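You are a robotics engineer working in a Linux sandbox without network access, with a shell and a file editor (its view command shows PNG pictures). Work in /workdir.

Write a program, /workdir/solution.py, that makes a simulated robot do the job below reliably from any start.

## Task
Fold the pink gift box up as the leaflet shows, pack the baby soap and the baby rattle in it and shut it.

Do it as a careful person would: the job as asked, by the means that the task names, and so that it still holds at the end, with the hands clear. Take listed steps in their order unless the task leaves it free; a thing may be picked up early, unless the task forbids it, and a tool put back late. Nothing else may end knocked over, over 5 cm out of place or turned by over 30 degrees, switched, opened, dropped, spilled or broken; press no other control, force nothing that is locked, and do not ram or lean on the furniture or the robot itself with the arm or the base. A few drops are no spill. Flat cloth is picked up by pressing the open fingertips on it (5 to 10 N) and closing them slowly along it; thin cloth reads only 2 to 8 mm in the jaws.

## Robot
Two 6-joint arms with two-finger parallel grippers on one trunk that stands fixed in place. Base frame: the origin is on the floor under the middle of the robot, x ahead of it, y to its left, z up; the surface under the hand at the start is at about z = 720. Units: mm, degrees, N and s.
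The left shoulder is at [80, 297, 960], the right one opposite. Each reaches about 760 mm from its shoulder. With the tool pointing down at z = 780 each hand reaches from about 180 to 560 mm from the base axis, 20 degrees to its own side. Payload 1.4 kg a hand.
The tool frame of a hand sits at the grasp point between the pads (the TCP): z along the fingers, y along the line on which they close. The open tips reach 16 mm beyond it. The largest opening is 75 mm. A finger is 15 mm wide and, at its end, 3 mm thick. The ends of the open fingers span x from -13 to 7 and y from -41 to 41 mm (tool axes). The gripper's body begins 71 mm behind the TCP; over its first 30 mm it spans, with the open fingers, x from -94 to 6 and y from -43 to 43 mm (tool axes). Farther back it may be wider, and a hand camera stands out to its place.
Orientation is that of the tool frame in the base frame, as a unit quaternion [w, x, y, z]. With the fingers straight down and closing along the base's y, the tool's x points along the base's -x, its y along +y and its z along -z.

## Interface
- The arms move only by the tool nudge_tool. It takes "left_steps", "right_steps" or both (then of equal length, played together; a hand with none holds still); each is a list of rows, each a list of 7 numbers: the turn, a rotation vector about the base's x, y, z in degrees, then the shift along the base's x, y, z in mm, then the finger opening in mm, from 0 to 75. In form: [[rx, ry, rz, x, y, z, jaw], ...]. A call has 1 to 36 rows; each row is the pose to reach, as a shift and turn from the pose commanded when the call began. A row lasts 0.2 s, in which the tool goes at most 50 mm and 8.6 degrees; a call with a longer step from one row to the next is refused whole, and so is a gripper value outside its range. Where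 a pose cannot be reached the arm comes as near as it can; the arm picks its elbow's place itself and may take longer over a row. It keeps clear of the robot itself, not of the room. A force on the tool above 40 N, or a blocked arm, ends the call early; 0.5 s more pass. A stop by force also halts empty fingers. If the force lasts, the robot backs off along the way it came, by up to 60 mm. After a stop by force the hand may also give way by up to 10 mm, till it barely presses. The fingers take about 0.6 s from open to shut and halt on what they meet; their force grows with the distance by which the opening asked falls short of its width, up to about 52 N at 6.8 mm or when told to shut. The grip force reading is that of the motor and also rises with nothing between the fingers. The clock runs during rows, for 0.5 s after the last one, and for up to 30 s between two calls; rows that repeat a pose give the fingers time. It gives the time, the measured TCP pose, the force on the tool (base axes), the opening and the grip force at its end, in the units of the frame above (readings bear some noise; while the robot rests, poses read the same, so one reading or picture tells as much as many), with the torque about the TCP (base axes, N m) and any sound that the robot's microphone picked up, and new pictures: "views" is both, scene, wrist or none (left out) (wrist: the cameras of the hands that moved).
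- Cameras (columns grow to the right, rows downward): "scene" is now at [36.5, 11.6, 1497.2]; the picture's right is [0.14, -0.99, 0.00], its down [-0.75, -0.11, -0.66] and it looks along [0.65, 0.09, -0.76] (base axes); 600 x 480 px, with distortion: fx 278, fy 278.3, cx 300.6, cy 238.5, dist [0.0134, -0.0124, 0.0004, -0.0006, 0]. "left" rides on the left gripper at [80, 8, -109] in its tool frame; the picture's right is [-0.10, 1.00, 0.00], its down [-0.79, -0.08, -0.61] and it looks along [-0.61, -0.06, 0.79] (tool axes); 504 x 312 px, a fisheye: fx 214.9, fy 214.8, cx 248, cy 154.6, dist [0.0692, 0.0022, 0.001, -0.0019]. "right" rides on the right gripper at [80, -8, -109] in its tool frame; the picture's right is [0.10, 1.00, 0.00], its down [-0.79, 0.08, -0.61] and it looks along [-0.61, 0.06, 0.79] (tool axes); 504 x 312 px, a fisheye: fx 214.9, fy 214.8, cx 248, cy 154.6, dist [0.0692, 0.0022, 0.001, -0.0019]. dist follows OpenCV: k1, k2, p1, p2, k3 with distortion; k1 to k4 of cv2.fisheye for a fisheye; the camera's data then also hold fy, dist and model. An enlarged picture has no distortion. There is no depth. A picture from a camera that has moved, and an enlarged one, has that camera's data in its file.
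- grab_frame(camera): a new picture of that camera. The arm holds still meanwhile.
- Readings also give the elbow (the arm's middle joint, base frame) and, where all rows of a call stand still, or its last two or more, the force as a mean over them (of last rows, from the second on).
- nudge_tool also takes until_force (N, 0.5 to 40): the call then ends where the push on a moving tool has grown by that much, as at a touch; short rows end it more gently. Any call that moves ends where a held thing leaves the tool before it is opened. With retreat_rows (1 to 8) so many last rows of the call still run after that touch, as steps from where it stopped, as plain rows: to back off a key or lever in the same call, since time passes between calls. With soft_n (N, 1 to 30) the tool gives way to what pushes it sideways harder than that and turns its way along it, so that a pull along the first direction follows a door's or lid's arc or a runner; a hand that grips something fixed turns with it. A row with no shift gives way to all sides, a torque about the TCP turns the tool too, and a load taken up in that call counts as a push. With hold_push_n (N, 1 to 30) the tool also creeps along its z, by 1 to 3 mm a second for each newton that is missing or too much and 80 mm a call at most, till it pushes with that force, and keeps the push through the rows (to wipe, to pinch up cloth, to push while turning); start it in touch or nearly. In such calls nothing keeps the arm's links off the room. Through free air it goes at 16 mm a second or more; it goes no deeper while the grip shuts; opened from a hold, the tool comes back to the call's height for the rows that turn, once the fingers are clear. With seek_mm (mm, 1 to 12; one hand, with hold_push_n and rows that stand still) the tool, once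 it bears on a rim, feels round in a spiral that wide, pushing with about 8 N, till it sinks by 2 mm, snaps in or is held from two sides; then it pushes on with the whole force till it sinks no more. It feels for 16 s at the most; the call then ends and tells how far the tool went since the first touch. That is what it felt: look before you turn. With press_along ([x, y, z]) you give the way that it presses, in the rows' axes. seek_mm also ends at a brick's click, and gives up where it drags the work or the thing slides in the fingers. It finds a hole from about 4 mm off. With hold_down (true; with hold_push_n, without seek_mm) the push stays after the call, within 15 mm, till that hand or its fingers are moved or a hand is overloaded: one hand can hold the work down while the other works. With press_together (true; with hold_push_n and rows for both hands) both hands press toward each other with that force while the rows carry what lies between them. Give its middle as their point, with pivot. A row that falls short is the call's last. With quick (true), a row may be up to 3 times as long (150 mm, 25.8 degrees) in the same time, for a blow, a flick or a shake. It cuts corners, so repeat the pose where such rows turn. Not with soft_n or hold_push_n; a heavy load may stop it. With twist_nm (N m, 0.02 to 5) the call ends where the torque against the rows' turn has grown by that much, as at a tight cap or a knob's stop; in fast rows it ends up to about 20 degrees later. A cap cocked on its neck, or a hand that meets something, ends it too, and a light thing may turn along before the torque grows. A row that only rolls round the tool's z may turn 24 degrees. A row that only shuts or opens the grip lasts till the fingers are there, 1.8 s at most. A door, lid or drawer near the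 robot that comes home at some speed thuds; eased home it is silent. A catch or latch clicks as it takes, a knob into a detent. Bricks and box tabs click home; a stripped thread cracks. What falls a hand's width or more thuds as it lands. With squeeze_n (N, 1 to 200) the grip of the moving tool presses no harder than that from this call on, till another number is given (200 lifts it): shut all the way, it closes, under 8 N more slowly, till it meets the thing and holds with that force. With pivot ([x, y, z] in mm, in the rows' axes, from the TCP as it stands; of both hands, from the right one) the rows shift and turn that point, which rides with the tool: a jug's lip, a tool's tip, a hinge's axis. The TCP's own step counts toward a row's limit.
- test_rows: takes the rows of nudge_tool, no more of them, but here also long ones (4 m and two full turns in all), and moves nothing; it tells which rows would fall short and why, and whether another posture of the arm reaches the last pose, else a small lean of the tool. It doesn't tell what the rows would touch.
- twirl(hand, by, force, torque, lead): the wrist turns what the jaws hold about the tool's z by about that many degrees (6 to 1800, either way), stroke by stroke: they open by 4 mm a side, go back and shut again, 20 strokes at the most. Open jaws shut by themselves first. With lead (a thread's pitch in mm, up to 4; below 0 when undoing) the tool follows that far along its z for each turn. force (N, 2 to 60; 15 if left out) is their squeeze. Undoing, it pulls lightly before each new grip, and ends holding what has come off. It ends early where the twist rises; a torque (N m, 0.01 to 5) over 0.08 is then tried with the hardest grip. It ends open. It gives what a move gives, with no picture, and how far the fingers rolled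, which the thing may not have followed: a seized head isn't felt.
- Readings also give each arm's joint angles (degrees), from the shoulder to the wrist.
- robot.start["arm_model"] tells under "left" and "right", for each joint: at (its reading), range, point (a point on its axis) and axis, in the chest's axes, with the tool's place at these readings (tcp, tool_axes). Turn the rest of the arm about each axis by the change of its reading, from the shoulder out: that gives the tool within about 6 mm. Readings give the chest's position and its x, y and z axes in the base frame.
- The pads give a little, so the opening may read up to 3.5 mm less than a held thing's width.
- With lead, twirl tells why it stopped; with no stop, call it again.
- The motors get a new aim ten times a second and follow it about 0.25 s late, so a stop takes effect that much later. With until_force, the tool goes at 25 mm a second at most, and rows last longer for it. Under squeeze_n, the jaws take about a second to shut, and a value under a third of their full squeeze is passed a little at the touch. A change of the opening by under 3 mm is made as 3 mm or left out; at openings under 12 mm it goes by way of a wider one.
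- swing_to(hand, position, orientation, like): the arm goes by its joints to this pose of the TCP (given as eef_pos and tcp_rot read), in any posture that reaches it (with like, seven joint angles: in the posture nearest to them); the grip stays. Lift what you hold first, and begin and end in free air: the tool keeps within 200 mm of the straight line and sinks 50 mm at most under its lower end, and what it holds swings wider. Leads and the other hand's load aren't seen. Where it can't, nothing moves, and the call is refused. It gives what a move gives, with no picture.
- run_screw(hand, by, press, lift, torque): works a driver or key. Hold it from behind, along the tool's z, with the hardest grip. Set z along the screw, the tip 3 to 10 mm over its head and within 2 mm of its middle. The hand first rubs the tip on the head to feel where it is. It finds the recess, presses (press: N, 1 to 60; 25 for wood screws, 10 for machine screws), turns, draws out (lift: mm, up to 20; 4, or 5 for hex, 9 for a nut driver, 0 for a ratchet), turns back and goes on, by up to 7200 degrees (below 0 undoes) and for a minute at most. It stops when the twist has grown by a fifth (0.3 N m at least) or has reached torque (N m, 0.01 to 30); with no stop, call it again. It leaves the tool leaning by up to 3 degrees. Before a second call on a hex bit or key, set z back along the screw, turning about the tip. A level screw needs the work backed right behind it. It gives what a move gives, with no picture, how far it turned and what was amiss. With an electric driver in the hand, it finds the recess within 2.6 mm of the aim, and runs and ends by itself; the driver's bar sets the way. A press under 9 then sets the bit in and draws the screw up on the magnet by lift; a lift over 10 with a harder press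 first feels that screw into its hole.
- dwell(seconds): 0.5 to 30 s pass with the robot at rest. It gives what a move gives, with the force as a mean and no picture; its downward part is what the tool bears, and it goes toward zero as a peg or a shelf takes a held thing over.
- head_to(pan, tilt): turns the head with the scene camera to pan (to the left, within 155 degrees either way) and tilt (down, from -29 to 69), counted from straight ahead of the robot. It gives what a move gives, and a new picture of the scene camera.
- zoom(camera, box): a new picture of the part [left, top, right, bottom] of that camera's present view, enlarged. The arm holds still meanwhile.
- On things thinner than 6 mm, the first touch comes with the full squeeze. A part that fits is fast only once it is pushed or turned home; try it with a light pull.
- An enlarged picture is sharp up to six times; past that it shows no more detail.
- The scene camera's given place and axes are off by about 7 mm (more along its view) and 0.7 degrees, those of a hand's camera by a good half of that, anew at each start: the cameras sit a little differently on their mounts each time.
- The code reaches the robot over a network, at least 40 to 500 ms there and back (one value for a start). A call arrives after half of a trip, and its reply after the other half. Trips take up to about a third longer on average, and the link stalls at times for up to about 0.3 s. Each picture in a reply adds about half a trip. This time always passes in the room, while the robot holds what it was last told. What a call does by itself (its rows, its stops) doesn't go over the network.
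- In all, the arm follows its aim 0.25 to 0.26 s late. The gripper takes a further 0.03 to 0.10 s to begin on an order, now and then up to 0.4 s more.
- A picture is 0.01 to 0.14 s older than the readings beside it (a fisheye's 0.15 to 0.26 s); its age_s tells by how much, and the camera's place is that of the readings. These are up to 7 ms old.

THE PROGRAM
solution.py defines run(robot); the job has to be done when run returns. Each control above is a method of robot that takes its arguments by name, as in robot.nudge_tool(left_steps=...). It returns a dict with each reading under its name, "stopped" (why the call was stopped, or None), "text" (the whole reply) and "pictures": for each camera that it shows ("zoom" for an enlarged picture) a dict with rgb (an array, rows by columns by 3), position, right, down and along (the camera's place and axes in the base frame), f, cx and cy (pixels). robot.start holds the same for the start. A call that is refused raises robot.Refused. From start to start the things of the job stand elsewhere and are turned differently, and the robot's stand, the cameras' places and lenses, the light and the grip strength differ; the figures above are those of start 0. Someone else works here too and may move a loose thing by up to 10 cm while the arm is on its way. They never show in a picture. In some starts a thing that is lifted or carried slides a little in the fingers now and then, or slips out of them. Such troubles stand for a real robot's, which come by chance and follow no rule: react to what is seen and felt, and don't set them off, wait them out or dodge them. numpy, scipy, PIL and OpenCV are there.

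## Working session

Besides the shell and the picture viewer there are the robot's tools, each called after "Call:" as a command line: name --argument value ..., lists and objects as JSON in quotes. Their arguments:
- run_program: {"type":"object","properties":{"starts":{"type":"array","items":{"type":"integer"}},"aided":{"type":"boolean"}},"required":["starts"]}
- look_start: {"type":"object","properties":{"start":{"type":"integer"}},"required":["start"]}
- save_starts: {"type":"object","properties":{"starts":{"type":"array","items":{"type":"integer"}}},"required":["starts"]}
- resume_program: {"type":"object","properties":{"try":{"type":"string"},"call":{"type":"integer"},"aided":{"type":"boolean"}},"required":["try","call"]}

Start 0 reads:
time_s: 0.0
left_eef_pos: [400.7, 254.2, 932.4]
left_tcp_rot: [0.002, 0.004, 1.0, 0.006]
left_ft_force: [-1.2, -0.2, 0.6]
left_wrist_torque: [0.01, 0.0, -0.01]
left_opening: 74.9
left_finger_force: 0.1
left_joint angles: [7.1, 26.1, 0.0, 83.2, 70.5, 90.7, 6.7]
left_elbow: [195.1, 283.1, 1197.0]
right_eef_pos: [280.3, -438.4, 1009.3]
right_tcp_rot: [-0.003, 0.004, 1.0, -0.005]
right_ft_force: [0.8, -0.2, -0.4]
right_wrist_torque: [-0.03, 0.0, 0.01]
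right_opening: 74.9
right_finger_force: 0.0
right_joint angles: [-27.2, 6.2, 0.0, 91.5, 82.4, 90.7, -26.9]
right_elbow: [103.1, -322.1, 1222.1]
chest position: [0.1, 0.0, 959.9]
chest axes: [[1.0, -0.0002, 0.0], [0.0002, 1.0, 0.0], [0.0, 0.0, 1.0]]
head pan, tilt: [8.0, 49.1]
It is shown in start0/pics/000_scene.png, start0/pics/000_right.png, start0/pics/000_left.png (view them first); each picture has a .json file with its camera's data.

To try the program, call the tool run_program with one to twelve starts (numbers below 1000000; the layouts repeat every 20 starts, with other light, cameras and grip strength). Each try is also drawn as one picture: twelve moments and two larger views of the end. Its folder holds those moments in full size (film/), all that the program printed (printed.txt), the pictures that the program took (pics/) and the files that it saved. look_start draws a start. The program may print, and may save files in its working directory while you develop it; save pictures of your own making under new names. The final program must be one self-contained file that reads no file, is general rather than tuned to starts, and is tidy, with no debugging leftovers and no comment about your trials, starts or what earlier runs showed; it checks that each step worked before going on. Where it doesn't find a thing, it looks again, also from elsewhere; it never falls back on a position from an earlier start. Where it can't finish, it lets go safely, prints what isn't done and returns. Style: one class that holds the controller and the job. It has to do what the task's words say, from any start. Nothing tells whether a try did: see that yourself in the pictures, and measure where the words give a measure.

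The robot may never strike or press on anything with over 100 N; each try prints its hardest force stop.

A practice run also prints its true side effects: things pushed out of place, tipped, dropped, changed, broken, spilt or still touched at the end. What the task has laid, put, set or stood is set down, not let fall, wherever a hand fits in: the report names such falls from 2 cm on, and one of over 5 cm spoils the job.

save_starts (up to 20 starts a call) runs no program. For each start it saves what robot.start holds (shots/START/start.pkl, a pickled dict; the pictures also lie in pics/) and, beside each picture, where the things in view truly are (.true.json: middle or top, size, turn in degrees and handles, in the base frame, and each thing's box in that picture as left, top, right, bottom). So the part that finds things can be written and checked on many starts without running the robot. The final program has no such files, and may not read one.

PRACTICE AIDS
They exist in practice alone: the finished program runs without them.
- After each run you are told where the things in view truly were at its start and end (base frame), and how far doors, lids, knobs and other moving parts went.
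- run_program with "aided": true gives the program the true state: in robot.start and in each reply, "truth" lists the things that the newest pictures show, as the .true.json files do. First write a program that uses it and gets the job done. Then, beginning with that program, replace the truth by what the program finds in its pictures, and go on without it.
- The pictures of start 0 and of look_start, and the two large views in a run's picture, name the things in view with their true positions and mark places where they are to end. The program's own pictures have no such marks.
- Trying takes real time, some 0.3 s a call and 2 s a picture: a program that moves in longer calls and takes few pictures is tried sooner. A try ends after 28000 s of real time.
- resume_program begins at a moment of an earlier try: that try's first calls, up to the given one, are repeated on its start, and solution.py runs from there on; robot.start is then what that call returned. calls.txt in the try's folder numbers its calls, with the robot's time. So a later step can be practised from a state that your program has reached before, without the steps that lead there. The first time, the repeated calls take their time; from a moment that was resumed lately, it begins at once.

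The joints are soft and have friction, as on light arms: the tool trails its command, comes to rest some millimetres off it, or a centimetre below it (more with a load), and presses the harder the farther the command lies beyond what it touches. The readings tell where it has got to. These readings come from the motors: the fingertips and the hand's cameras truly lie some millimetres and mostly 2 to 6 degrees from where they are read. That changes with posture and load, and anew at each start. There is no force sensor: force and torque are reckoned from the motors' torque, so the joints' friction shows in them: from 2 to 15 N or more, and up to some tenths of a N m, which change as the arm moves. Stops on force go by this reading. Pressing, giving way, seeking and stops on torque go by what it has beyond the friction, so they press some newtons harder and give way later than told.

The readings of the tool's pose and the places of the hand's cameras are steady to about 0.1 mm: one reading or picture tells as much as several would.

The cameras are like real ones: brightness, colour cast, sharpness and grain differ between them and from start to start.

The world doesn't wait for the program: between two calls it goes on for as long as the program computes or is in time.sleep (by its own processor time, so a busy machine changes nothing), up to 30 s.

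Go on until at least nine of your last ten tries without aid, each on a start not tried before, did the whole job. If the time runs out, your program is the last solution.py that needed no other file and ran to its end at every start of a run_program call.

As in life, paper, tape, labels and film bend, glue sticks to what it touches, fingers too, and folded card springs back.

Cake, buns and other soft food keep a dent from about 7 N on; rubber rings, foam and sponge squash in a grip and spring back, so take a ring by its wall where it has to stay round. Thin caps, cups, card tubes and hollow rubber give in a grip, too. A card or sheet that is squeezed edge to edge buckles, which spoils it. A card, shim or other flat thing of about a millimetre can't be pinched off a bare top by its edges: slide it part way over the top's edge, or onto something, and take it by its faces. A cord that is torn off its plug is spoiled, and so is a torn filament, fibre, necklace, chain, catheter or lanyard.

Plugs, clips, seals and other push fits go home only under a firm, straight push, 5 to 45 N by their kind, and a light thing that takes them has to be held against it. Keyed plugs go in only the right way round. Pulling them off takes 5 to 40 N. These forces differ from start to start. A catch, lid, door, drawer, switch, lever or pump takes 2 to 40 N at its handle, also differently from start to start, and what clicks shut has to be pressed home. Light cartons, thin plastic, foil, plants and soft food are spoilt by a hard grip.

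```bash
cd /workdir; ls -laR . | head -50; cat start0/pics/*.json; nproc; free -g; python3 -V
```

```text
.:
total 16
drwxr-xr-x  4 agent agent 4096 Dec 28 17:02 .
drwxr-xr-x 22 root  root  4096 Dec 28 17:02 ..
drwxr-xr-x  2 agent agent 4096 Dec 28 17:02 pics
drwxr-xr-x  3 agent agent 4096 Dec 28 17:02 start0

./pics:
total 8
drwxr-xr-x 2 agent agent 4096 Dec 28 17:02 .
drwxr-xr-x 4 agent agent 4096 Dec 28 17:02 ..

./start0:
total 12
drwxr-xr-x 3 agent agent 4096 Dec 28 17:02 .
drwxr-xr-x 4 agent agent 4096 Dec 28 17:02 ..
drwxr-xr-x 2 agent agent 4096 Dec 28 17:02 pics

./start0/pics:
total 984
drwxr-xr-x 2 agent agent   4096 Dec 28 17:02 .
drwxr-xr-x 3 agent agent   4096 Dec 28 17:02 ..
-rw-r--r-- 1 agent agent    272 Jan  1  1970 000_left.json
-rw-r--r-- 1 agent agent 256486 Jan  1  1970 000_left.png
-rw-r--r-- 1 agent agent    273 Jan  1  1970 000_right.json
-rw-r--r-- 1 agent agent 257677 Jan  1  1970 000_right.png
-rw-r--r-- 1 agent agent    271 Jan  1  1970 000_scene.json
-rw-r--r-- 1 agent agent 470364 Jan  1  1970 000_scene.png
{"position": [321.5, 260.7, 1041.3], "right": [0.1043, 0.9944, 0.0118], "down": [0.7846, -0.0897, 0.6134], "along": [0.6111, -0.0547, -0.7897], "f": 214.9, "cx": 248.0, "cy": 154.6, "fy": 214.8, "dist": [0.0692, 0.0022, 0.001, -0.0019], "model": "fisheye", "age_s": 0.228}{"position": [202.5, -445.2, 1120.4], "right": [-0.0911, 0.9958, -0.0101], "down": [0.7924, 0.0786, 0.6049], "along": [0.6031, 0.0471, -0.7962], "f": 214.9, "cx": 248.0, "cy": 154.6, "fy": 214.8, "dist": [0.0692, 0.0022, 0.001, -0.0019], "model": "fisheye", "age_s": 0.199}{"position": [36.5, 11.6, 1497.2], "right": [0.1392, -0.9903, 0.0], "down": [-0.748, -0.1051, -0.6554], "along": [0.649, 0.0912, -0.7553], "f": 278.0, "cx": 300.6, "cy": 238.5, "fy": 278.3, "dist": [0.0134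, -0.0124, 0.0004, -0.0006, 0], "model": "radial", "age_s": 0.033}2
               total        used        free      shared  buff/cache   available
Mem:               3           0           3           0           0           3
Swap:              0           0           0
Python 3.13.15
```

View /workdir/start0/pics/000_scene.png

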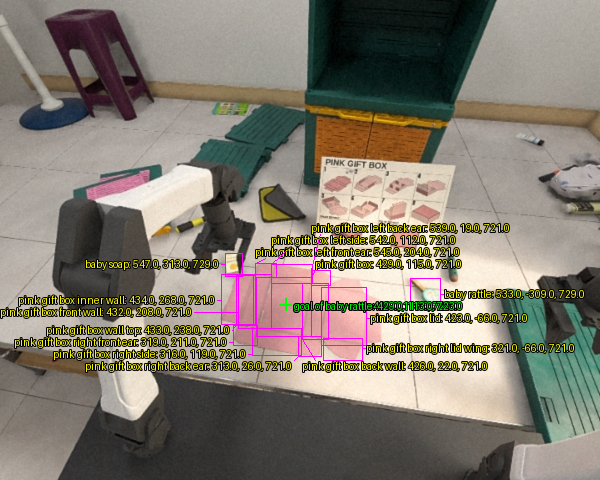

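View /workdir/start0/pics/000_left.png

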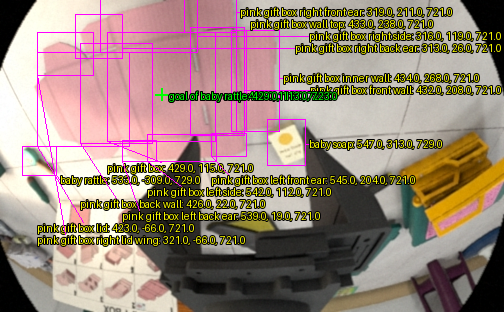

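View /workdir/start0/pics/000_right.png

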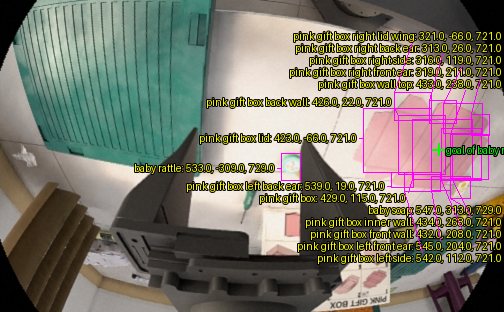

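Call:
save_starts --starts '[0,1,2,3,4,5,6,7,8,9,10,11,12,13,14,15,16,17,18,19]'

```text
shots/0: start.pkl, pics/000_scene.true.json, pics/000_right.true.json, pics/000_left.true.json
shots/1: start.pkl, pics/000_scene.true.json, pics/000_right.true.json, pics/000_left.true.json
shots/2: start.pkl, pics/000_scene.true.json, pics/000_right.true.json, pics/000_left.true.json
shots/3: start.pkl, pics/000_scene.true.json, pics/000_right.true.json, pics/000_left.true.json
shots/4: start.pkl, pics/000_scene.true.json, pics/000_right.true.json, pics/000_left.true.json
shots/5: start.pkl, pics/000_scene.true.json, pics/000_right.true.json, pics/000_left.true.json
shots/6: start.pkl, pics/000_scene.true.json, pics/000_right.true.json, pics/000_left.true.json
shots/7: start.pkl, pics/000_scene.true.json, pics/000_right.true.json, pics/000_left.true.json
shots/8: start.pkl, pics/000_scene.true.json, pics/000_right.true.json, pics/000_left.true.json
shots/9: start.pkl, pics/000_scene.true.json, pics/000_right.true.json, pics/000_left.true.json
shots/10: start.pkl, pics/000_scene.true.json, pics/000_right.true.json, pics/000_left.true.json
shots/11: start.pkl, pics/000_scene.true.json, pics/000_right.true.json, pics/000_left.true.json
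shots/12: start.pkl, pics/000_scene.true.json, pics/000_right.true.json, pics/000_left.true.json
shots/13: start.pkl, pics/000_scene.true.json, pics/000_right.true.json, pics/000_left.true.json
shots/14: start.pkl, pics/000_scene.true.json, pics/000_right.true.json, pics/000_left.true.json
shots/15: start.pkl, pics/000_scene.true.json, pics/000_right.true.json, pics/000_left.true.json
shots/16: start.pkl, pics/000_scene.true.json, pics/000_right.true.json, pics/000_left.true.json
shots/17: start.pkl, pics/000_scene.true.json, pics/000_right.true.json, pics/000_left.true.json
shots/18: start.pkl, pics/000_scene.true.json, pics/000_right.true.json, pics/000_left.true.json
shots/19: start.pkl, pics/000_scene.true.json, pics/000_right.true.json, pics/000_left.true.json
```

```bash
cd /workdir; ls -R shots/0; cat shots/0/pics/000_scene.true.json; python3 -c "
import pickle
d=pickle.load(open('shots/0/start.pkl','rb'))
for k,v in d.items():
    if k=='pictures':
        for c,p in v.items(): print(c,{a:(b if a!='rgb' else b.shape) for a,b in p.items()})
    else: print(k,repr(v))
"; pip list 2>/dev/null
```

```text
shots/0:
pics
start.pkl

shots/0/pics:
000_left.json
000_left.png
000_left.true.json
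000_right.json
000_right.png
000_right.true.json
000_scene.json
000_scene.png
000_scene.true.json
{"time_s": 0.0, "things": [{"name": "pink gift box", "centre": [429.0, 115.0, 721.0], "size": [173.0, 133.0, 3.0], "yaw": 178.0, "tilt": 0, "foot_top_z": [720.0, 723.0], "box": [256, 277, 311, 336]}, {"name": "baby soap", "centre": [547.0, 313.0, 729.0], "size": [50.0, 76.0, 19.0], "yaw": 113.0, "tilt": 0, "foot_top_z": [720.0, 739.0], "box": [225, 253, 242, 276]}, {"name": "pink gift box inside", "top": [429.0, 113.0, 723.0], "size": [146.0, 96.0], "yaw": 178.0}, {"name": "baby rattle", "centre": [533.0, -309.0, 729.0], "size": [52.0, 106.0, 18.0], "yaw": 130.0, "tilt": 0, "foot_top_z": [720.0, 738.0], "box": [410, 278, 440, 305]}, {"name": "pink gift box inner wall", "centre": [434.0, 268.0, 721.0], "handles": [[434.0, 286.0, 721.0]], "moves": "turns", "axis": [1.0, -0.03, 0.0], "pivot": [433.0, 241.0, 721.0], "now": -0.0, "shut_open": [90.0, 0.0], "box": [221, 274, 253, 324]}, {"name": "pink gift box wall top", "centre": [433.0, 238.0, 721.0], "moves": "turns", "axis": [1.0, -0.03, 0.0], "pivot": [433.0, 235.0, 721.0], "now": -0.0, "shut_open": [90.0, 0.0], "box": [236, 275, 255, 324]}, {"name": "pink gift box front wall", "centre": [432.0, 208.0, 721.0], "moves": "turns", "axis": [1.0, -0.03, 0.0], "pivot": [431.0, 182.0, 721.0], "now": -0.0, "shut_open": [90.0, 0.0], "box": [238, 274, 271, 328]}, {"name": "pink gift box right front ear", "centre": [319.0, 211.0, 721.0], "handles": [[324.0, 234.0, 721.0]], "moves": "turns", "axis": [1.0, -0.03, 0.0], "pivot": [317.0, 182.0, 721.0], "now": -0.0, "shut_open": [90.0, 0.0], "box": [233, 325, 257, 345]}, {"name": "pink gift box left front ear", "centre": [545.0, 204.0, 721.0], "handles": [[535.0, 227.0, 721.0]], "moves": "turns",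 "axis": [1.0, -0.03, 0.0], "pivot": [545.0, 175.0, 721.0], "now": -0.0, "shut_open": [90.0, 0.0], "box": [255, 263, 276, 277]}, {"name": "pink gift box right side", "centre": [316.0, 119.0, 721.0], "moves": "turns", "axis": [0.03, 1.0, 0.0], "pivot": [342.0, 118.0, 721.0], "now": -0.0, "shut_open": [90.0, 0.0], "box": [252, 328, 301, 355]}, {"name": "pink gift box left side", "centre": [542.0, 112.0, 721.0], "moves": "turns", "axis": [-0.03, -1.0, 0.0], "pivot": [515.0, 112.0, 721.0], "now": -0.0, "shut_open": [90.0, 0.0], "box": [271, 264, 312, 283]}, {"name": "pink gift box back wall", "centre": [426.0, 22.0, 721.0], "moves": "turns", "axis": [-1.0, 0.03, 0.0], "pivot": [427.0, 49.0, 721.0], "now": -0.0, "shut_open": [90.0, 0.0], "box": [302, 283, 328, 339]}, {"name": "pink gift box right back ear", "centre": [313.0, 26.0, 721.0], "handles": [[316.0, 4.0, 721.0]], "moves": "turns", "axis": [-1.0, 0.03, 0.0], "pivot": [313.0, 56.0, 721.0], "now": 0.0, "shut_open": [90.0, 0.0], "box": [298, 336, 321, 356]}, {"name": "pink gift box left back ear", "centre": [539.0, 19.0, 721.0], "handles": [[528.0, -3.0, 721.0]], "moves": "turns", "axis": [-1.0, 0.03, 0.0], "pivot": [540.0, 48.0, 721.0], "now": 0.0, "shut_open": [90.0, 0.0], "box": [311, 270, 330, 285]}, {"name": "pink gift box lid", "centre": [423.0, -66.0, 721.0], "moves": "turns", "axis": [-1.0, 0.03, 0.0], "pivot": [425.0, -4.0, 721.0], "now": -0.0, "shut_open": [90.0, 0.0], "box": [321, 287, 366, 345]}, {"name": "pink gift box right lid wing", "centre": [321.0, -66.0, 721.0], "handles": [[304.0, -78.0, 721.0]], "moves": "turns", "axis": [0.03, 1.0, 0.0], "pivot": [341.0, -63.0, 721.0], "now": 0.0, "shut_open": [90.0, 0.0], "box": [323, 338, 362, 360]}]}stopped None
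text 'time_s: 0.0\nleft_eef_pos: [400.7, 254.2, 932.4]\nleft_tcp_rot: [0.002, 0.004, 1.0, 0.006]\nleft_ft_force: [-1.2, -0.2, 0.6]\nleft_wrist_torque: [0.01, 0.0, -0.01]\nleft_opening: 74.9\nleft_finger_force: 0.1\nleft_joint angles: [7.1, 26.1, 0.0, 83.2, 70.5, 90.7, 6.7]\nleft_elbow: [195.1, 283.1, 1197.0]\nright_eef_pos: [280.3, -438.4, 1009.3]\nright_tcp_rot: [-0.003, 0.004, 1.0, -0.005]\nright_ft_force: [0.8, -0.2, -0.4]\nright_wrist_torque: [-0.03, 0.0, 0.01]\nright_opening: 74.9\nright_finger_force: 0.0\nright_joint angles: [-27.2, 6.2, 0.0, 91.5, 82.4, 90.7, -26.9]\nright_elbow: [103.1, -322.1, 1222.1]\nchest position: [0.1, 0.0, 959.9]\nchest axes: [[1.0, -0.0002, 0.0], [0.0002, 1.0, 0.0], [0.0, 0.0, 1.0]]\nhead pan, tilt: [8.0, 49.1]'
time_s 0.0
left_eef_pos [400.7, 254.2, 932.4]
left_tcp_rot [0.002, 0.004, 1.0, 0.006]
left_ft_force [-1.2, -0.2, 0.6]
left_wrist_torque [0.01, 0.0, -0.01]
left_opening 74.9
left_finger_force 0.1
left_joint angles [7.1, 26.1, 0.0, 83.2, 70.5, 90.7, 6.7]
left_elbow [195.1, 283.1, 1197.0]
right_eef_pos [280.3, -438.4, 1009.3]
right_tcp_rot [-0.003, 0.004, 1.0, -0.005]
right_ft_force [0.8, -0.2, -0.4]
right_wrist_torque [-0.03, 0.0, 0.01]
right_opening 74.9
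right_finger_force 0.0
right_joint angles [-27.2, 6.2, 0.0, 91.5, 82.4, 90.7, -26.9]
right_elbow [103.1, -322.1, 1222.1]
chest position [0.1, 0.0, 959.9]
chest axes [[1.0, -0.0002, 0.0], [0.0002, 1.0, 0.0], [0.0, 0.0, 1.0]]
head pan, tilt [8.0, 49.1]
scene {'position': array([  36.5,   11.6, 1497.2]), 'right': array([ 0.1392, -0.9903,  0.    ]), 'down': array([-0.748 , -0.1051, -0.6554]), 'along': array([ 0.649 ,  0.0912, -0.7553]), 'f': 278.0, 'cx': 300.6, 'cy': 238.5, 'fy': 278.3, 'dist': array([ 0.0134, -0.0124,  0.0004, -0.0006,  0.    ]), 'model': 'radial', 'age_s': 0.033, 'rgb': (480, 600, 3)}
right {'position': array([ 202.5, -445.2, 1120.4]), 'right': array([-0.0911,  0.9958, -0.0101]), 'down': array([0.7924, 0.0786, 0.6049]), 'along': array([ 0.6031,  0.0471, -0.7962]), 'f': 214.9, 'cx': 248.0, 'cy': 154.6, 'fy': 214.8, 'dist': array([ 0.0692,  0.0022,  0.001 , -0.0019]), 'model': 'fisheye', 'age_s': 0.199, 'rgb': (312, 504, 3)}
left {'position': array([ 321.5,  260.7, 1041.3]), 'right': array([0.1043, 0.9944, 0.0118]), 'down': array([ 0.7846, -0.0897,  0.6134]), 'along': array([ 0.6111, -0.0547, -0.7897]), 'f': 214.9, 'cx': 248.0, 'cy': 154.6, 'fy': 214.8, 'dist': array([ 0.0692,  0.0022,  0.001 , -0.0019]), 'model': 'fisheye', 'age_s': 0.228, 'rgb': (312, 504, 3)}
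arm_model {'left': {'at': [7.14, 26.1, 0.0, 83.25, 70.53, 90.72, 6.74], 'range': [[-148.0, 173.0], [-88.0, 118.0], [0.0, 0.0], [2.0, 175.0], [-88.0, 88.0], [2.0, 178.0], [-118.0, 118.0]], 'point': [[60.0, 300.0, -40.9], [79.8, 297.5, 0.0], [79.8, 297.5, 0.0], [195.1, 283.1, 237.1], [444.2, 251.9, 212.5], [483.5, 247.0, 138.6], [444.5, 252.3, 103.2]], 'axis': [[0.0, 0.0, -1.0], [0.1243, 0.9922, 0.0], [0.0, 0.0, 0.0], [0.1243, 0.9922, 0.0], [0.1243, 0.9922, 0.0], [0.9922, -0.1243, 0.002], [-0.0036, -0.0121, 0.9999]], 'slides': [False, False, False, False, False, False, False], 'tcp': [400.9, 254.2, -27.9], 'tool_axes': [[-1.0, 0.0069, -0.0035], [0.0069, 0.9999, 0.0122], [0.0036, 0.0121, -0.9999]]}, 'right': {'at': [-27.25, 6.16, 0.0, 91.53, 82.42, 90.72, -26.89], 'range': [[-148.0, 173.0], [-88.0, 118.0], [0.0, 0.0], [2.0, 175.0], [-88.0, 88.0], [2.0, 178.0], [-118.0, 118.0]], 'point': [[60.0, -300.0, -40.9], [77.8, -309.1, 0.0], [77.8, -309.1, 0.0], [103.0, -322.1, 262.5], [326.0, -436.9, 289.1], [361.0, -455.0, 215.0], [325.6, -437.3, 179.8]], 'axis': [[0.0, 0.0, 1.0], [0.4578, 0.889, 0.0], [0.0, 0.0, 0.0], [0.4578, 0.889, 0.0], [0.4578, 0.889, 0.0], [-0.889, 0.4578, 0.0021], [-0.0076, -0.0102, -0.9999]], 'slides': [False, False, False, False, False, False, False], 'tcp': [280.6, -438.3, 49.2], 'tool_axes': [[-1.0, 0.0063, 0.0075], [0.0062, 0.9999, -0.0103], [-0.0076, -0.0102, -0.9999]]}}
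```

```bash
cd /workdir; cat > solution.py <<'E'
from PIL import Image
def run(robot):
    r=robot.zoom(camera="scene",box=[315,150,455,235])
    print(r['text']); print({k:v for k,v in r['pictures']['zoom'].items() if k!='rgb'}, r['pictures']['zoom']['rgb'].shape)
    for b in ([318,168,385,198],[380,170,452,200],[316,194,385,226],[380,196,450,228],[210,240,390,380],[395,265,455,315],[210,240,260,285]):
        r=robot.zoom(camera="scene",box=b)
    print(robot.start.get('truth'))
E
python3 -c "
from PIL import Image
ims=[Image.open(f'shots/{i}/pics/000_scene.png') for i in range(20)]
for k in range(0,20,4):
    W=Image.new('RGB',(1200,960))
    for j in range(4): W.paste(ims[k+j],((j%2)*600,(j//2)*480))
    W.save(f'pics/m{k}.png')
"
```

```text
(no output)
```

Call:
run_program --starts '[0]' --aided true

```text
start 0: the program ran to its end; ended at 2 s after 8 calls; force stops 0; side effects: none; picture: runs/002_start0/film.png
truly, at the start (base frame, mm): pink gift box middle [429.0, 115.0, 721.0], turned 178.0 degrees; baby soap middle [547.0, 313.0, 729.0], turned 113.0 degrees; pink gift box inside top [429.0, 113.0, 723.0], turned 178.0 degrees; baby rattle middle [533.0, -309.0, 729.0], turned 130.0 degrees; pink gift box inner wall middle [434.0, 268.0, 721.0], turned to -0.0 degrees (shut 90.0, open 0.0); pink gift box wall top middle [433.0, 238.0, 721.0], turned to -0.0 degrees (shut 90.0, open 0.0); pink gift box front wall middle [432.0, 208.0, 721.0], turned to -0.0 degrees (shut 90.0, open 0.0); pink gift box right front ear middle [319.0, 211.0, 721.0], turned to -0.0 degrees (shut 90.0, open 0.0); pink gift box left front ear middle [545.0, 204.0, 721.0], turned to -0.0 degrees (shut 90.0, open 0.0); pink gift box right side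 middle [316.0, 119.0, 721.0], turned to -0.0 degrees (shut 90.0, open 0.0); pink gift box left side middle [542.0, 112.0, 721.0], turned to -0.0 degrees (shut 90.0, open 0.0); pink gift box back wall middle [426.0, 22.0, 721.0], turned to -0.0 degrees (shut 90.0, open 0.0); pink gift box right back ear middle [313.0, 26.0, 721.0], turned to 0.0 degrees (shut 90.0, open 0.0); pink gift box left back ear middle [539.0, 19.0, 721.0], turned to 0.0 degrees (shut 90.0, open 0.0); pink gift box lid middle [423.0, -66.0, 721.0], turned to -0.0 degrees (shut 90.0, open 0.0); pink gift box right lid wing middle [321.0, -66.0, 721.0], turned to 0.0 degrees (shut 90.0, open 0.0)
truly, at the end (base frame, mm): pink gift box middle [429.0, 115.0, 721.0], turned 178.0 degrees; baby soap middle [547.0, 313.0, 729.0], turned 113.0 degrees; pink gift box inside top [429.0, 113.0, 723.0], turned 178.0 degrees; baby rattle middle [533.0, -309.0, 729.0], turned 130.0 degrees; pink gift box inner wall middle [434.0, 268.0, 721.0], turned to -0.0 degrees (shut 90.0, open 0.0); pink gift box wall top middle [433.0, 238.0, 721.0], turned to -0.0 degrees (shut 90.0, open 0.0); pink gift box front wall middle [432.0, 208.0, 721.0], turned to -0.0 degrees (shut 90.0, open 0.0); pink gift box right front ear middle [319.0, 211.0, 721.0], turned to -0.0 degrees (shut 90.0, open 0.0); pink gift box left front ear middle [545.0, 204.0, 721.0], turned to -0.0 degrees (shut 90.0, open 0.0); pink gift box right side middle [316.0, 119.0, 721.0], turned to -0.0 degrees (shut 90.0, open 0.0); pink gift box left side middle [542.0, 112.0, 721.0], turned to -0.0 degrees (shut 90.0, open 0.0); pink gift box back wall middle [426.0, 22.0, 721.0], turned to -0.0 degrees (shut 90.0, open 0.0); pink gift box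 right back ear middle [313.0, 26.0, 721.0], turned to 0.0 degrees (shut 90.0, open 0.0); pink gift box left back ear middle [539.0, 19.0, 721.0], turned to 0.0 degrees (shut 90.0, open 0.0); pink gift box lid middle [423.0, -66.0, 721.0], turned to -0.0 degrees (shut 90.0, open 0.0); pink gift box right lid wing middle [321.0, -66.0, 721.0], turned to 0.0 degrees (shut 90.0, open 0.0)
truly, parts that move: pink gift box inner wall turns from 90 (shut) to 0 (open) degrees: -0 at the start, -0 to -0 on the way, -0 at the end; pink gift box wall top turns from 90 (shut) to 0 (open) degrees: -0 at the start, -0 to -0 on the way, -0 at the end; pink gift box front wall turns from 90 (shut) to 0 (open) degrees: -0 at the start, -0 to -0 on the way, -0 at the end; pink gift box right front ear turns from 90 (shut) to 0 (open) degrees: -0 at the start, -0 to -0 on the way, -0 at the end; pink gift box left front ear turns from 90 (shut) to 0 (open) degrees: -0 at the start, -0 to -0 on the way, -0 at the end; pink gift box right side turns from 90 (shut) to 0 (open) degrees: -0 at the start, -0 to -0 on the way, -0 at the end; pink gift box left side turns from 90 (shut) to 0 (open) degrees: -0 at the start, -0 to -0 on the way, -0 at the end; pink gift box back wall turns from 90 (shut) to 0 (open) degrees: -0 at the start, -0 to -0 on the way, -0 at the end
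0, 'tilt': 0, 'foot_top_z': [720.0, 738.0]}, {'name': 'pink gift box inner wall', 'centre': [434.0, 268.0, 721.0], 'handles': [[434.0, 286.0, 721.0]], 'moves': 'turns', 'axis': [1.0, -0.03, 0.0], 'pivot': [433.0, 241.0, 721.0], 'now': -0.0, 'shut_open': [90.0, 0.0]}, {'name': 'pink gift box wall top', 'centre': [433.0, 238.0, 721.0], 'moves': 'turns', 'axis': [1.0, -0.03, 0.0], 'pivot': [433.0, 235.0, 721.0], 'now': -0.0, 'shut_open': [90.0, 0.0]}, {'name': 'pink gift box front wall', 'centre': [432.0, 208.0, 721.0], 'moves': 'turns', 'axis': [1.0, -0.03, 0.0], 'pivot': [431.0, 182.0, 721.0], 'now': -0.0, 'shut_open': [90.0, 0.0]}, {'name': 'pink gift box right front ear', 'centre': [319.0, 211.0, 721.0], 'handles': [[324.0, 234.0, 721.0]], 'moves': 'turns', 'axis': [1.0, -0.03, 0.0], 'pivot': [317.0, 182.0, 721.0], 'now': -0.0, 'shut_open': [90.0, 0.0]}, {'name': 'pink gift box left front ear', 'centre': [545.0, 204.0, 721.0], 'handles': [[535.0, 227.0, 721.0]], 'moves': 'turns', 'axis': [1.0, -0.03, 0.0], 'pivot': [545.0, 175.0, 721.0], 'now': -0.0, 'shut_open': [90.0, 0.0]}, {'name': 'pink gift box right side', 'centre': [316.0, 119.0, 721.0], 'moves': 'turns', 'axis': [0.03, 1.0, 0.0], 'pivot': [342.0, 118.0, 721.0], 'now': -0.0, 'shut_open': [90.0, 0.0]}, {'name': 'pink gift box left side', 'centre': [542.0, 112.0, 721.0], 'moves': 'turns', 'axis': [-0.03, -1.0, 0.0], 'pivot': [515.0, 112.0, 721.0], 'now': -0.0, 'shut_open': [90.0, 0.0]}, {'name': 'pink gift box back wall', 'centre': [426.0, 22.0, 721.0], 'moves': 'turns', 'axis': [-1.0, 0.03, 0.0], 'pivot': [427.0, 49.0, 721.0], 'now': -0.0, 'shut_open': [90.0, 0.0]}, {'name': 'pink gift box right back ear', 'centre': [313.0, 26.0, 721.0], 'handles': [[316.0, 4.0, 721.0]], 'moves': 'turns', 'axis': [-1.0, 0.03, 0.0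], 'pivot': [313.0, 56.0, 721.0], 'now': 0.0, 'shut_open': [90.0, 0.0]}, {'name': 'pink gift box left back ear', 'centre': [539.0, 19.0, 721.0], 'handles': [[528.0, -3.0, 721.0]], 'moves': 'turns', 'axis': [-1.0, 0.03, 0.0], 'pivot': [540.0, 48.0, 721.0], 'now': 0.0, 'shut_open': [90.0, 0.0]}, {'name': 'pink gift box lid', 'centre': [423.0, -66.0, 721.0], 'moves': 'turns', 'axis': [-1.0, 0.03, 0.0], 'pivot': [425.0, -4.0, 721.0], 'now': -0.0, 'shut_open': [90.0, 0.0]}, {'name': 'pink gift box right lid wing', 'centre': [321.0, -66.0, 721.0], 'handles': [[304.0, -78.0, 721.0]], 'moves': 'turns', 'axis': [0.03, 1.0, 0.0], 'pivot': [341.0, -63.0, 721.0], 'now': 0.0, 'shut_open': [90.0, 0.0]}]
```

```bash
cd /workdir; ls -R runs/002_start0; head -c 2500 runs/002_start0/printed.txt; cat runs/002_start0/calls.txt
```

```text
runs/002_start0:
calls.txt
film
film.png
pics
printed.txt
solution.py

runs/002_start0/film:
00_0s.png
01_0s.png
02_0s.png
03_0s.png
04_0s.png
05_0s.png
06_2s.png
07_2s.png
08_2s.png
09_2s.png
10_2s.png
11_2s.png

runs/002_start0/pics:
000_left.json
000_left.png
000_right.json
000_right.png
000_scene.json
000_scene.png
001_zoom.json
001_zoom.png
002_zoom.json
002_zoom.png
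003_zoom.json
003_zoom.png
004_zoom.json
004_zoom.png
005_zoom.json
005_zoom.png
006_zoom.json
006_zoom.png
007_zoom.json
007_zoom.png
008_zoom.json
008_zoom.png
4.29 times; it has an f, cx and cy of its own
{'position': array([  36.5,   11.6, 1497.2]), 'right': array([ 0.1394, -0.9902,  0.    ]), 'down': array([-0.748 , -0.1053, -0.6554]), 'along': array([ 0.649 ,  0.0913, -0.7553]), 'f': 1193.9, 'cx': -61.9, 'cy': 436.4, 'age_s': 0.019} (479, 600, 3)
[{'name': 'pink gift box', 'centre': [429.0, 115.0, 721.0], 'size': [173.0, 133.0, 3.0], 'yaw': 178.0, 'tilt': 0, 'foot_top_z': [720.0, 723.0]}, {'name': 'baby soap', 'centre': [547.0, 313.0, 729.0], 'size': [50.0, 76.0, 19.0], 'yaw': 113.0, 'tilt': 0, 'foot_top_z': [720.0, 739.0]}, {'name': 'pink gift box inside', 'top': [429.0, 113.0, 723.0], 'size': [146.0, 96.0], 'yaw': 178.0}, {'name': 'baby rattle', 'centre': [533.0, -309.0, 729.0], 'size': [52.0, 106.0, 18.0], 'yaw': 130.0, 'tilt': 0, 'foot_top_z': [720.0, 738.0]}, {'name': 'pink gift box inner wall', 'centre': [434.0, 268.0, 721.0], 'handles': [[434.0, 286.0, 721.0]], 'moves': 'turns', 'axis': [1.0, -0.03, 0.0], 'pivot': [433.0, 241.0, 721.0], 'now': -0.0, 'shut_open': [90.0, 0.0]}, {'name': 'pink gift box wall top', 'centre': [433.0, 238.0, 721.0], 'moves': 'turns', 'axis': [1.0, -0.03, 0.0], 'pivot': [433.0, 235.0, 721.0], 'now': -0.0, 'shut_open': [90.0, 0.0]}, {'name': 'pink gift box front wall', 'centre': [432.0, 208.0, 721.0], 'moves': 'turns', 'axis': [1.0, -0.03, 0.0], 'pivot': [431.0, 182.0, 721.0], 'now': -0.0, 'shut_open': [90.0, 0.0]}, {'name': 'pink gift box right front ear', 'centre': [319.0, 211.0, 721.0], 'handles': [[324.0, 234.0, 721.0]], 'moves': 'turns', 'axis': [1.0, -0.03, 0.0], 'pivot': [317.0, 182.0, 721.0], 'now': -0.0, 'shut_open': [90.0,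 0.0]}, {'name': 'pink gift box left front ear', 'centre': [545.0, 204.0, 721.0], 'handles': [[535.0, 227.0, 721.0]], 'moves': 'turns', 'axis': [1.0, -0.03, 0.0], 'pivot': [545.0, 175.0, 721.0], 'now': -0.0, 'shut_open': [90.0, 0.0]}, {'name': 'pink gift box right side', 'centre': [316.0, 119.0, 721.0], 'moves': 'turns', 'axis': [0.03, 1.0, 0.0], 'pivot': [342.0, 118.0, 721.0], 'now': -0.0, 'shut_open': [90.0, 0.0]}, {'name': 'pink gift box left side', 'centre': [542.0, 112.0, 721.0], 'moves': 'turns', 'axis': [-0.03, -1.0, 0.0], 'pivot': [515.0, 112.0, 721.0], 'now': -0.0, 'shut_open': [90.0, 0.0]}, {'name': 'pink gift box back wall', 'centre': [426.0, 22.0, 721.0], 'moves': 'turns', 'axis': [-1.0, 0.03, 0.0], 'pivot': [427.0, 49.0, 721.0], 'now': -0.0, 'shut_open': [90.0, 0.0]}, {'name': 'pink gift box right back ear', 'centre': [313.0, 26.0, 721.01 0.1 s zoom
2 0.4 s zoom
3 0.6 s zoom
4 0.9 s zoom
5 1.1 s zoom
6 1.4 s zoom
7 1.7 s zoom
8 1.9 s zoom
```

View /workdir/runs/002_start0/film.png

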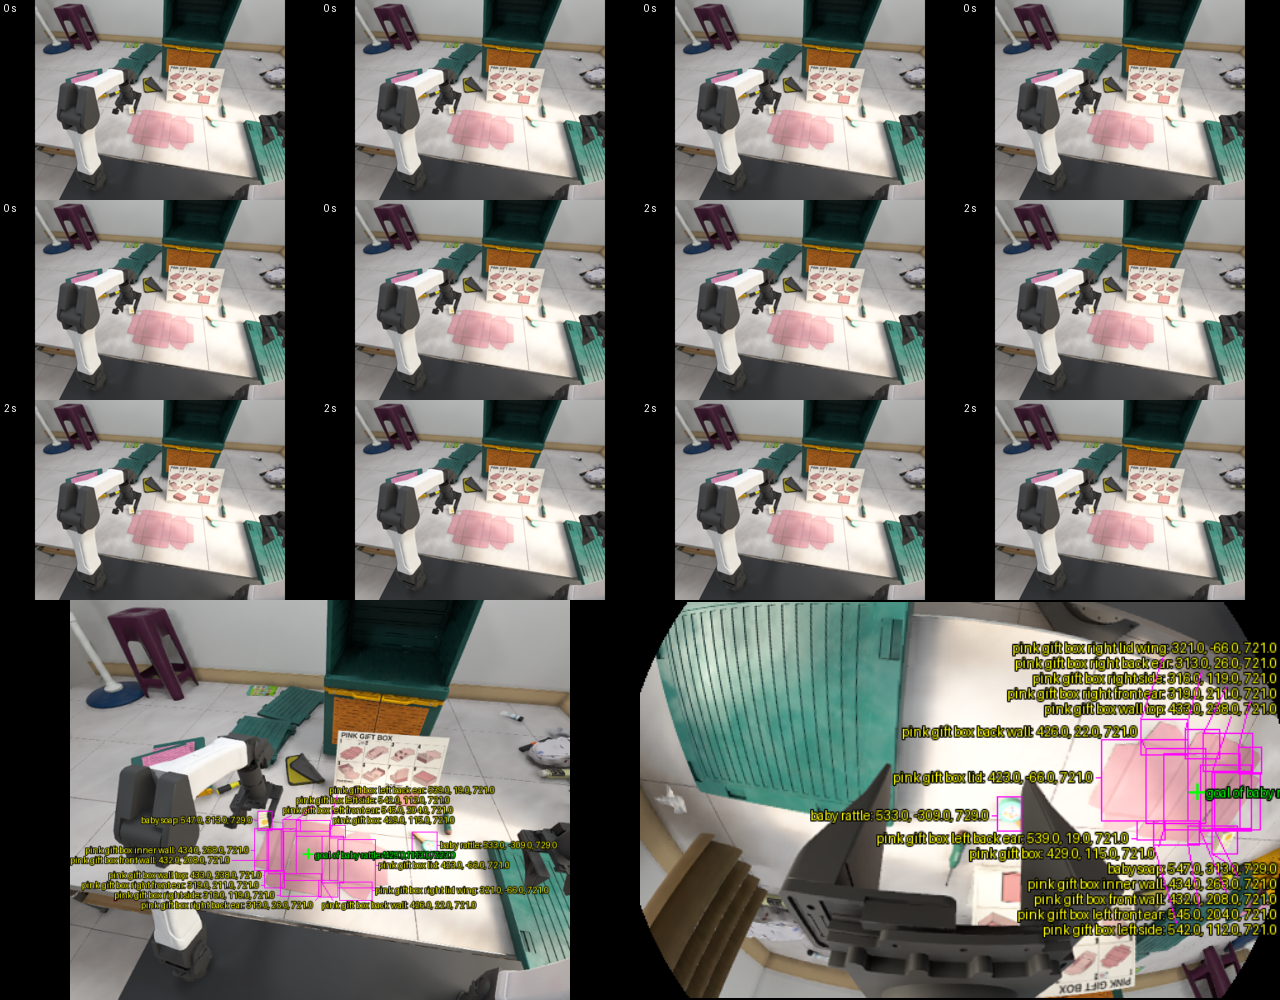

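```bash
cd /workdir; python3 -c "
from PIL import Image
ims=[Image.open(f'runs/002_start0/pics/00{i}_zoom.png') for i in range(1,9)]
print([i.size for i in ims])
W=Image.new('RGB',(1200,960))
for j in range(4): W.paste(ims[1+j],((j%2)*600,(j//2)*480))
W.save('pics/a.png')
W=Image.new('RGB',(1200,960))
for j,k in enumerate([0,5,6,7]): W.paste(ims[k],((j%2)*600,(j//2)*480))
W.save('pics/b.png')
"
```

```text
[(600, 479), (600, 479), (600, 479), (600, 479), (600, 479), (600, 479), (600, 479), (600, 479)]
```

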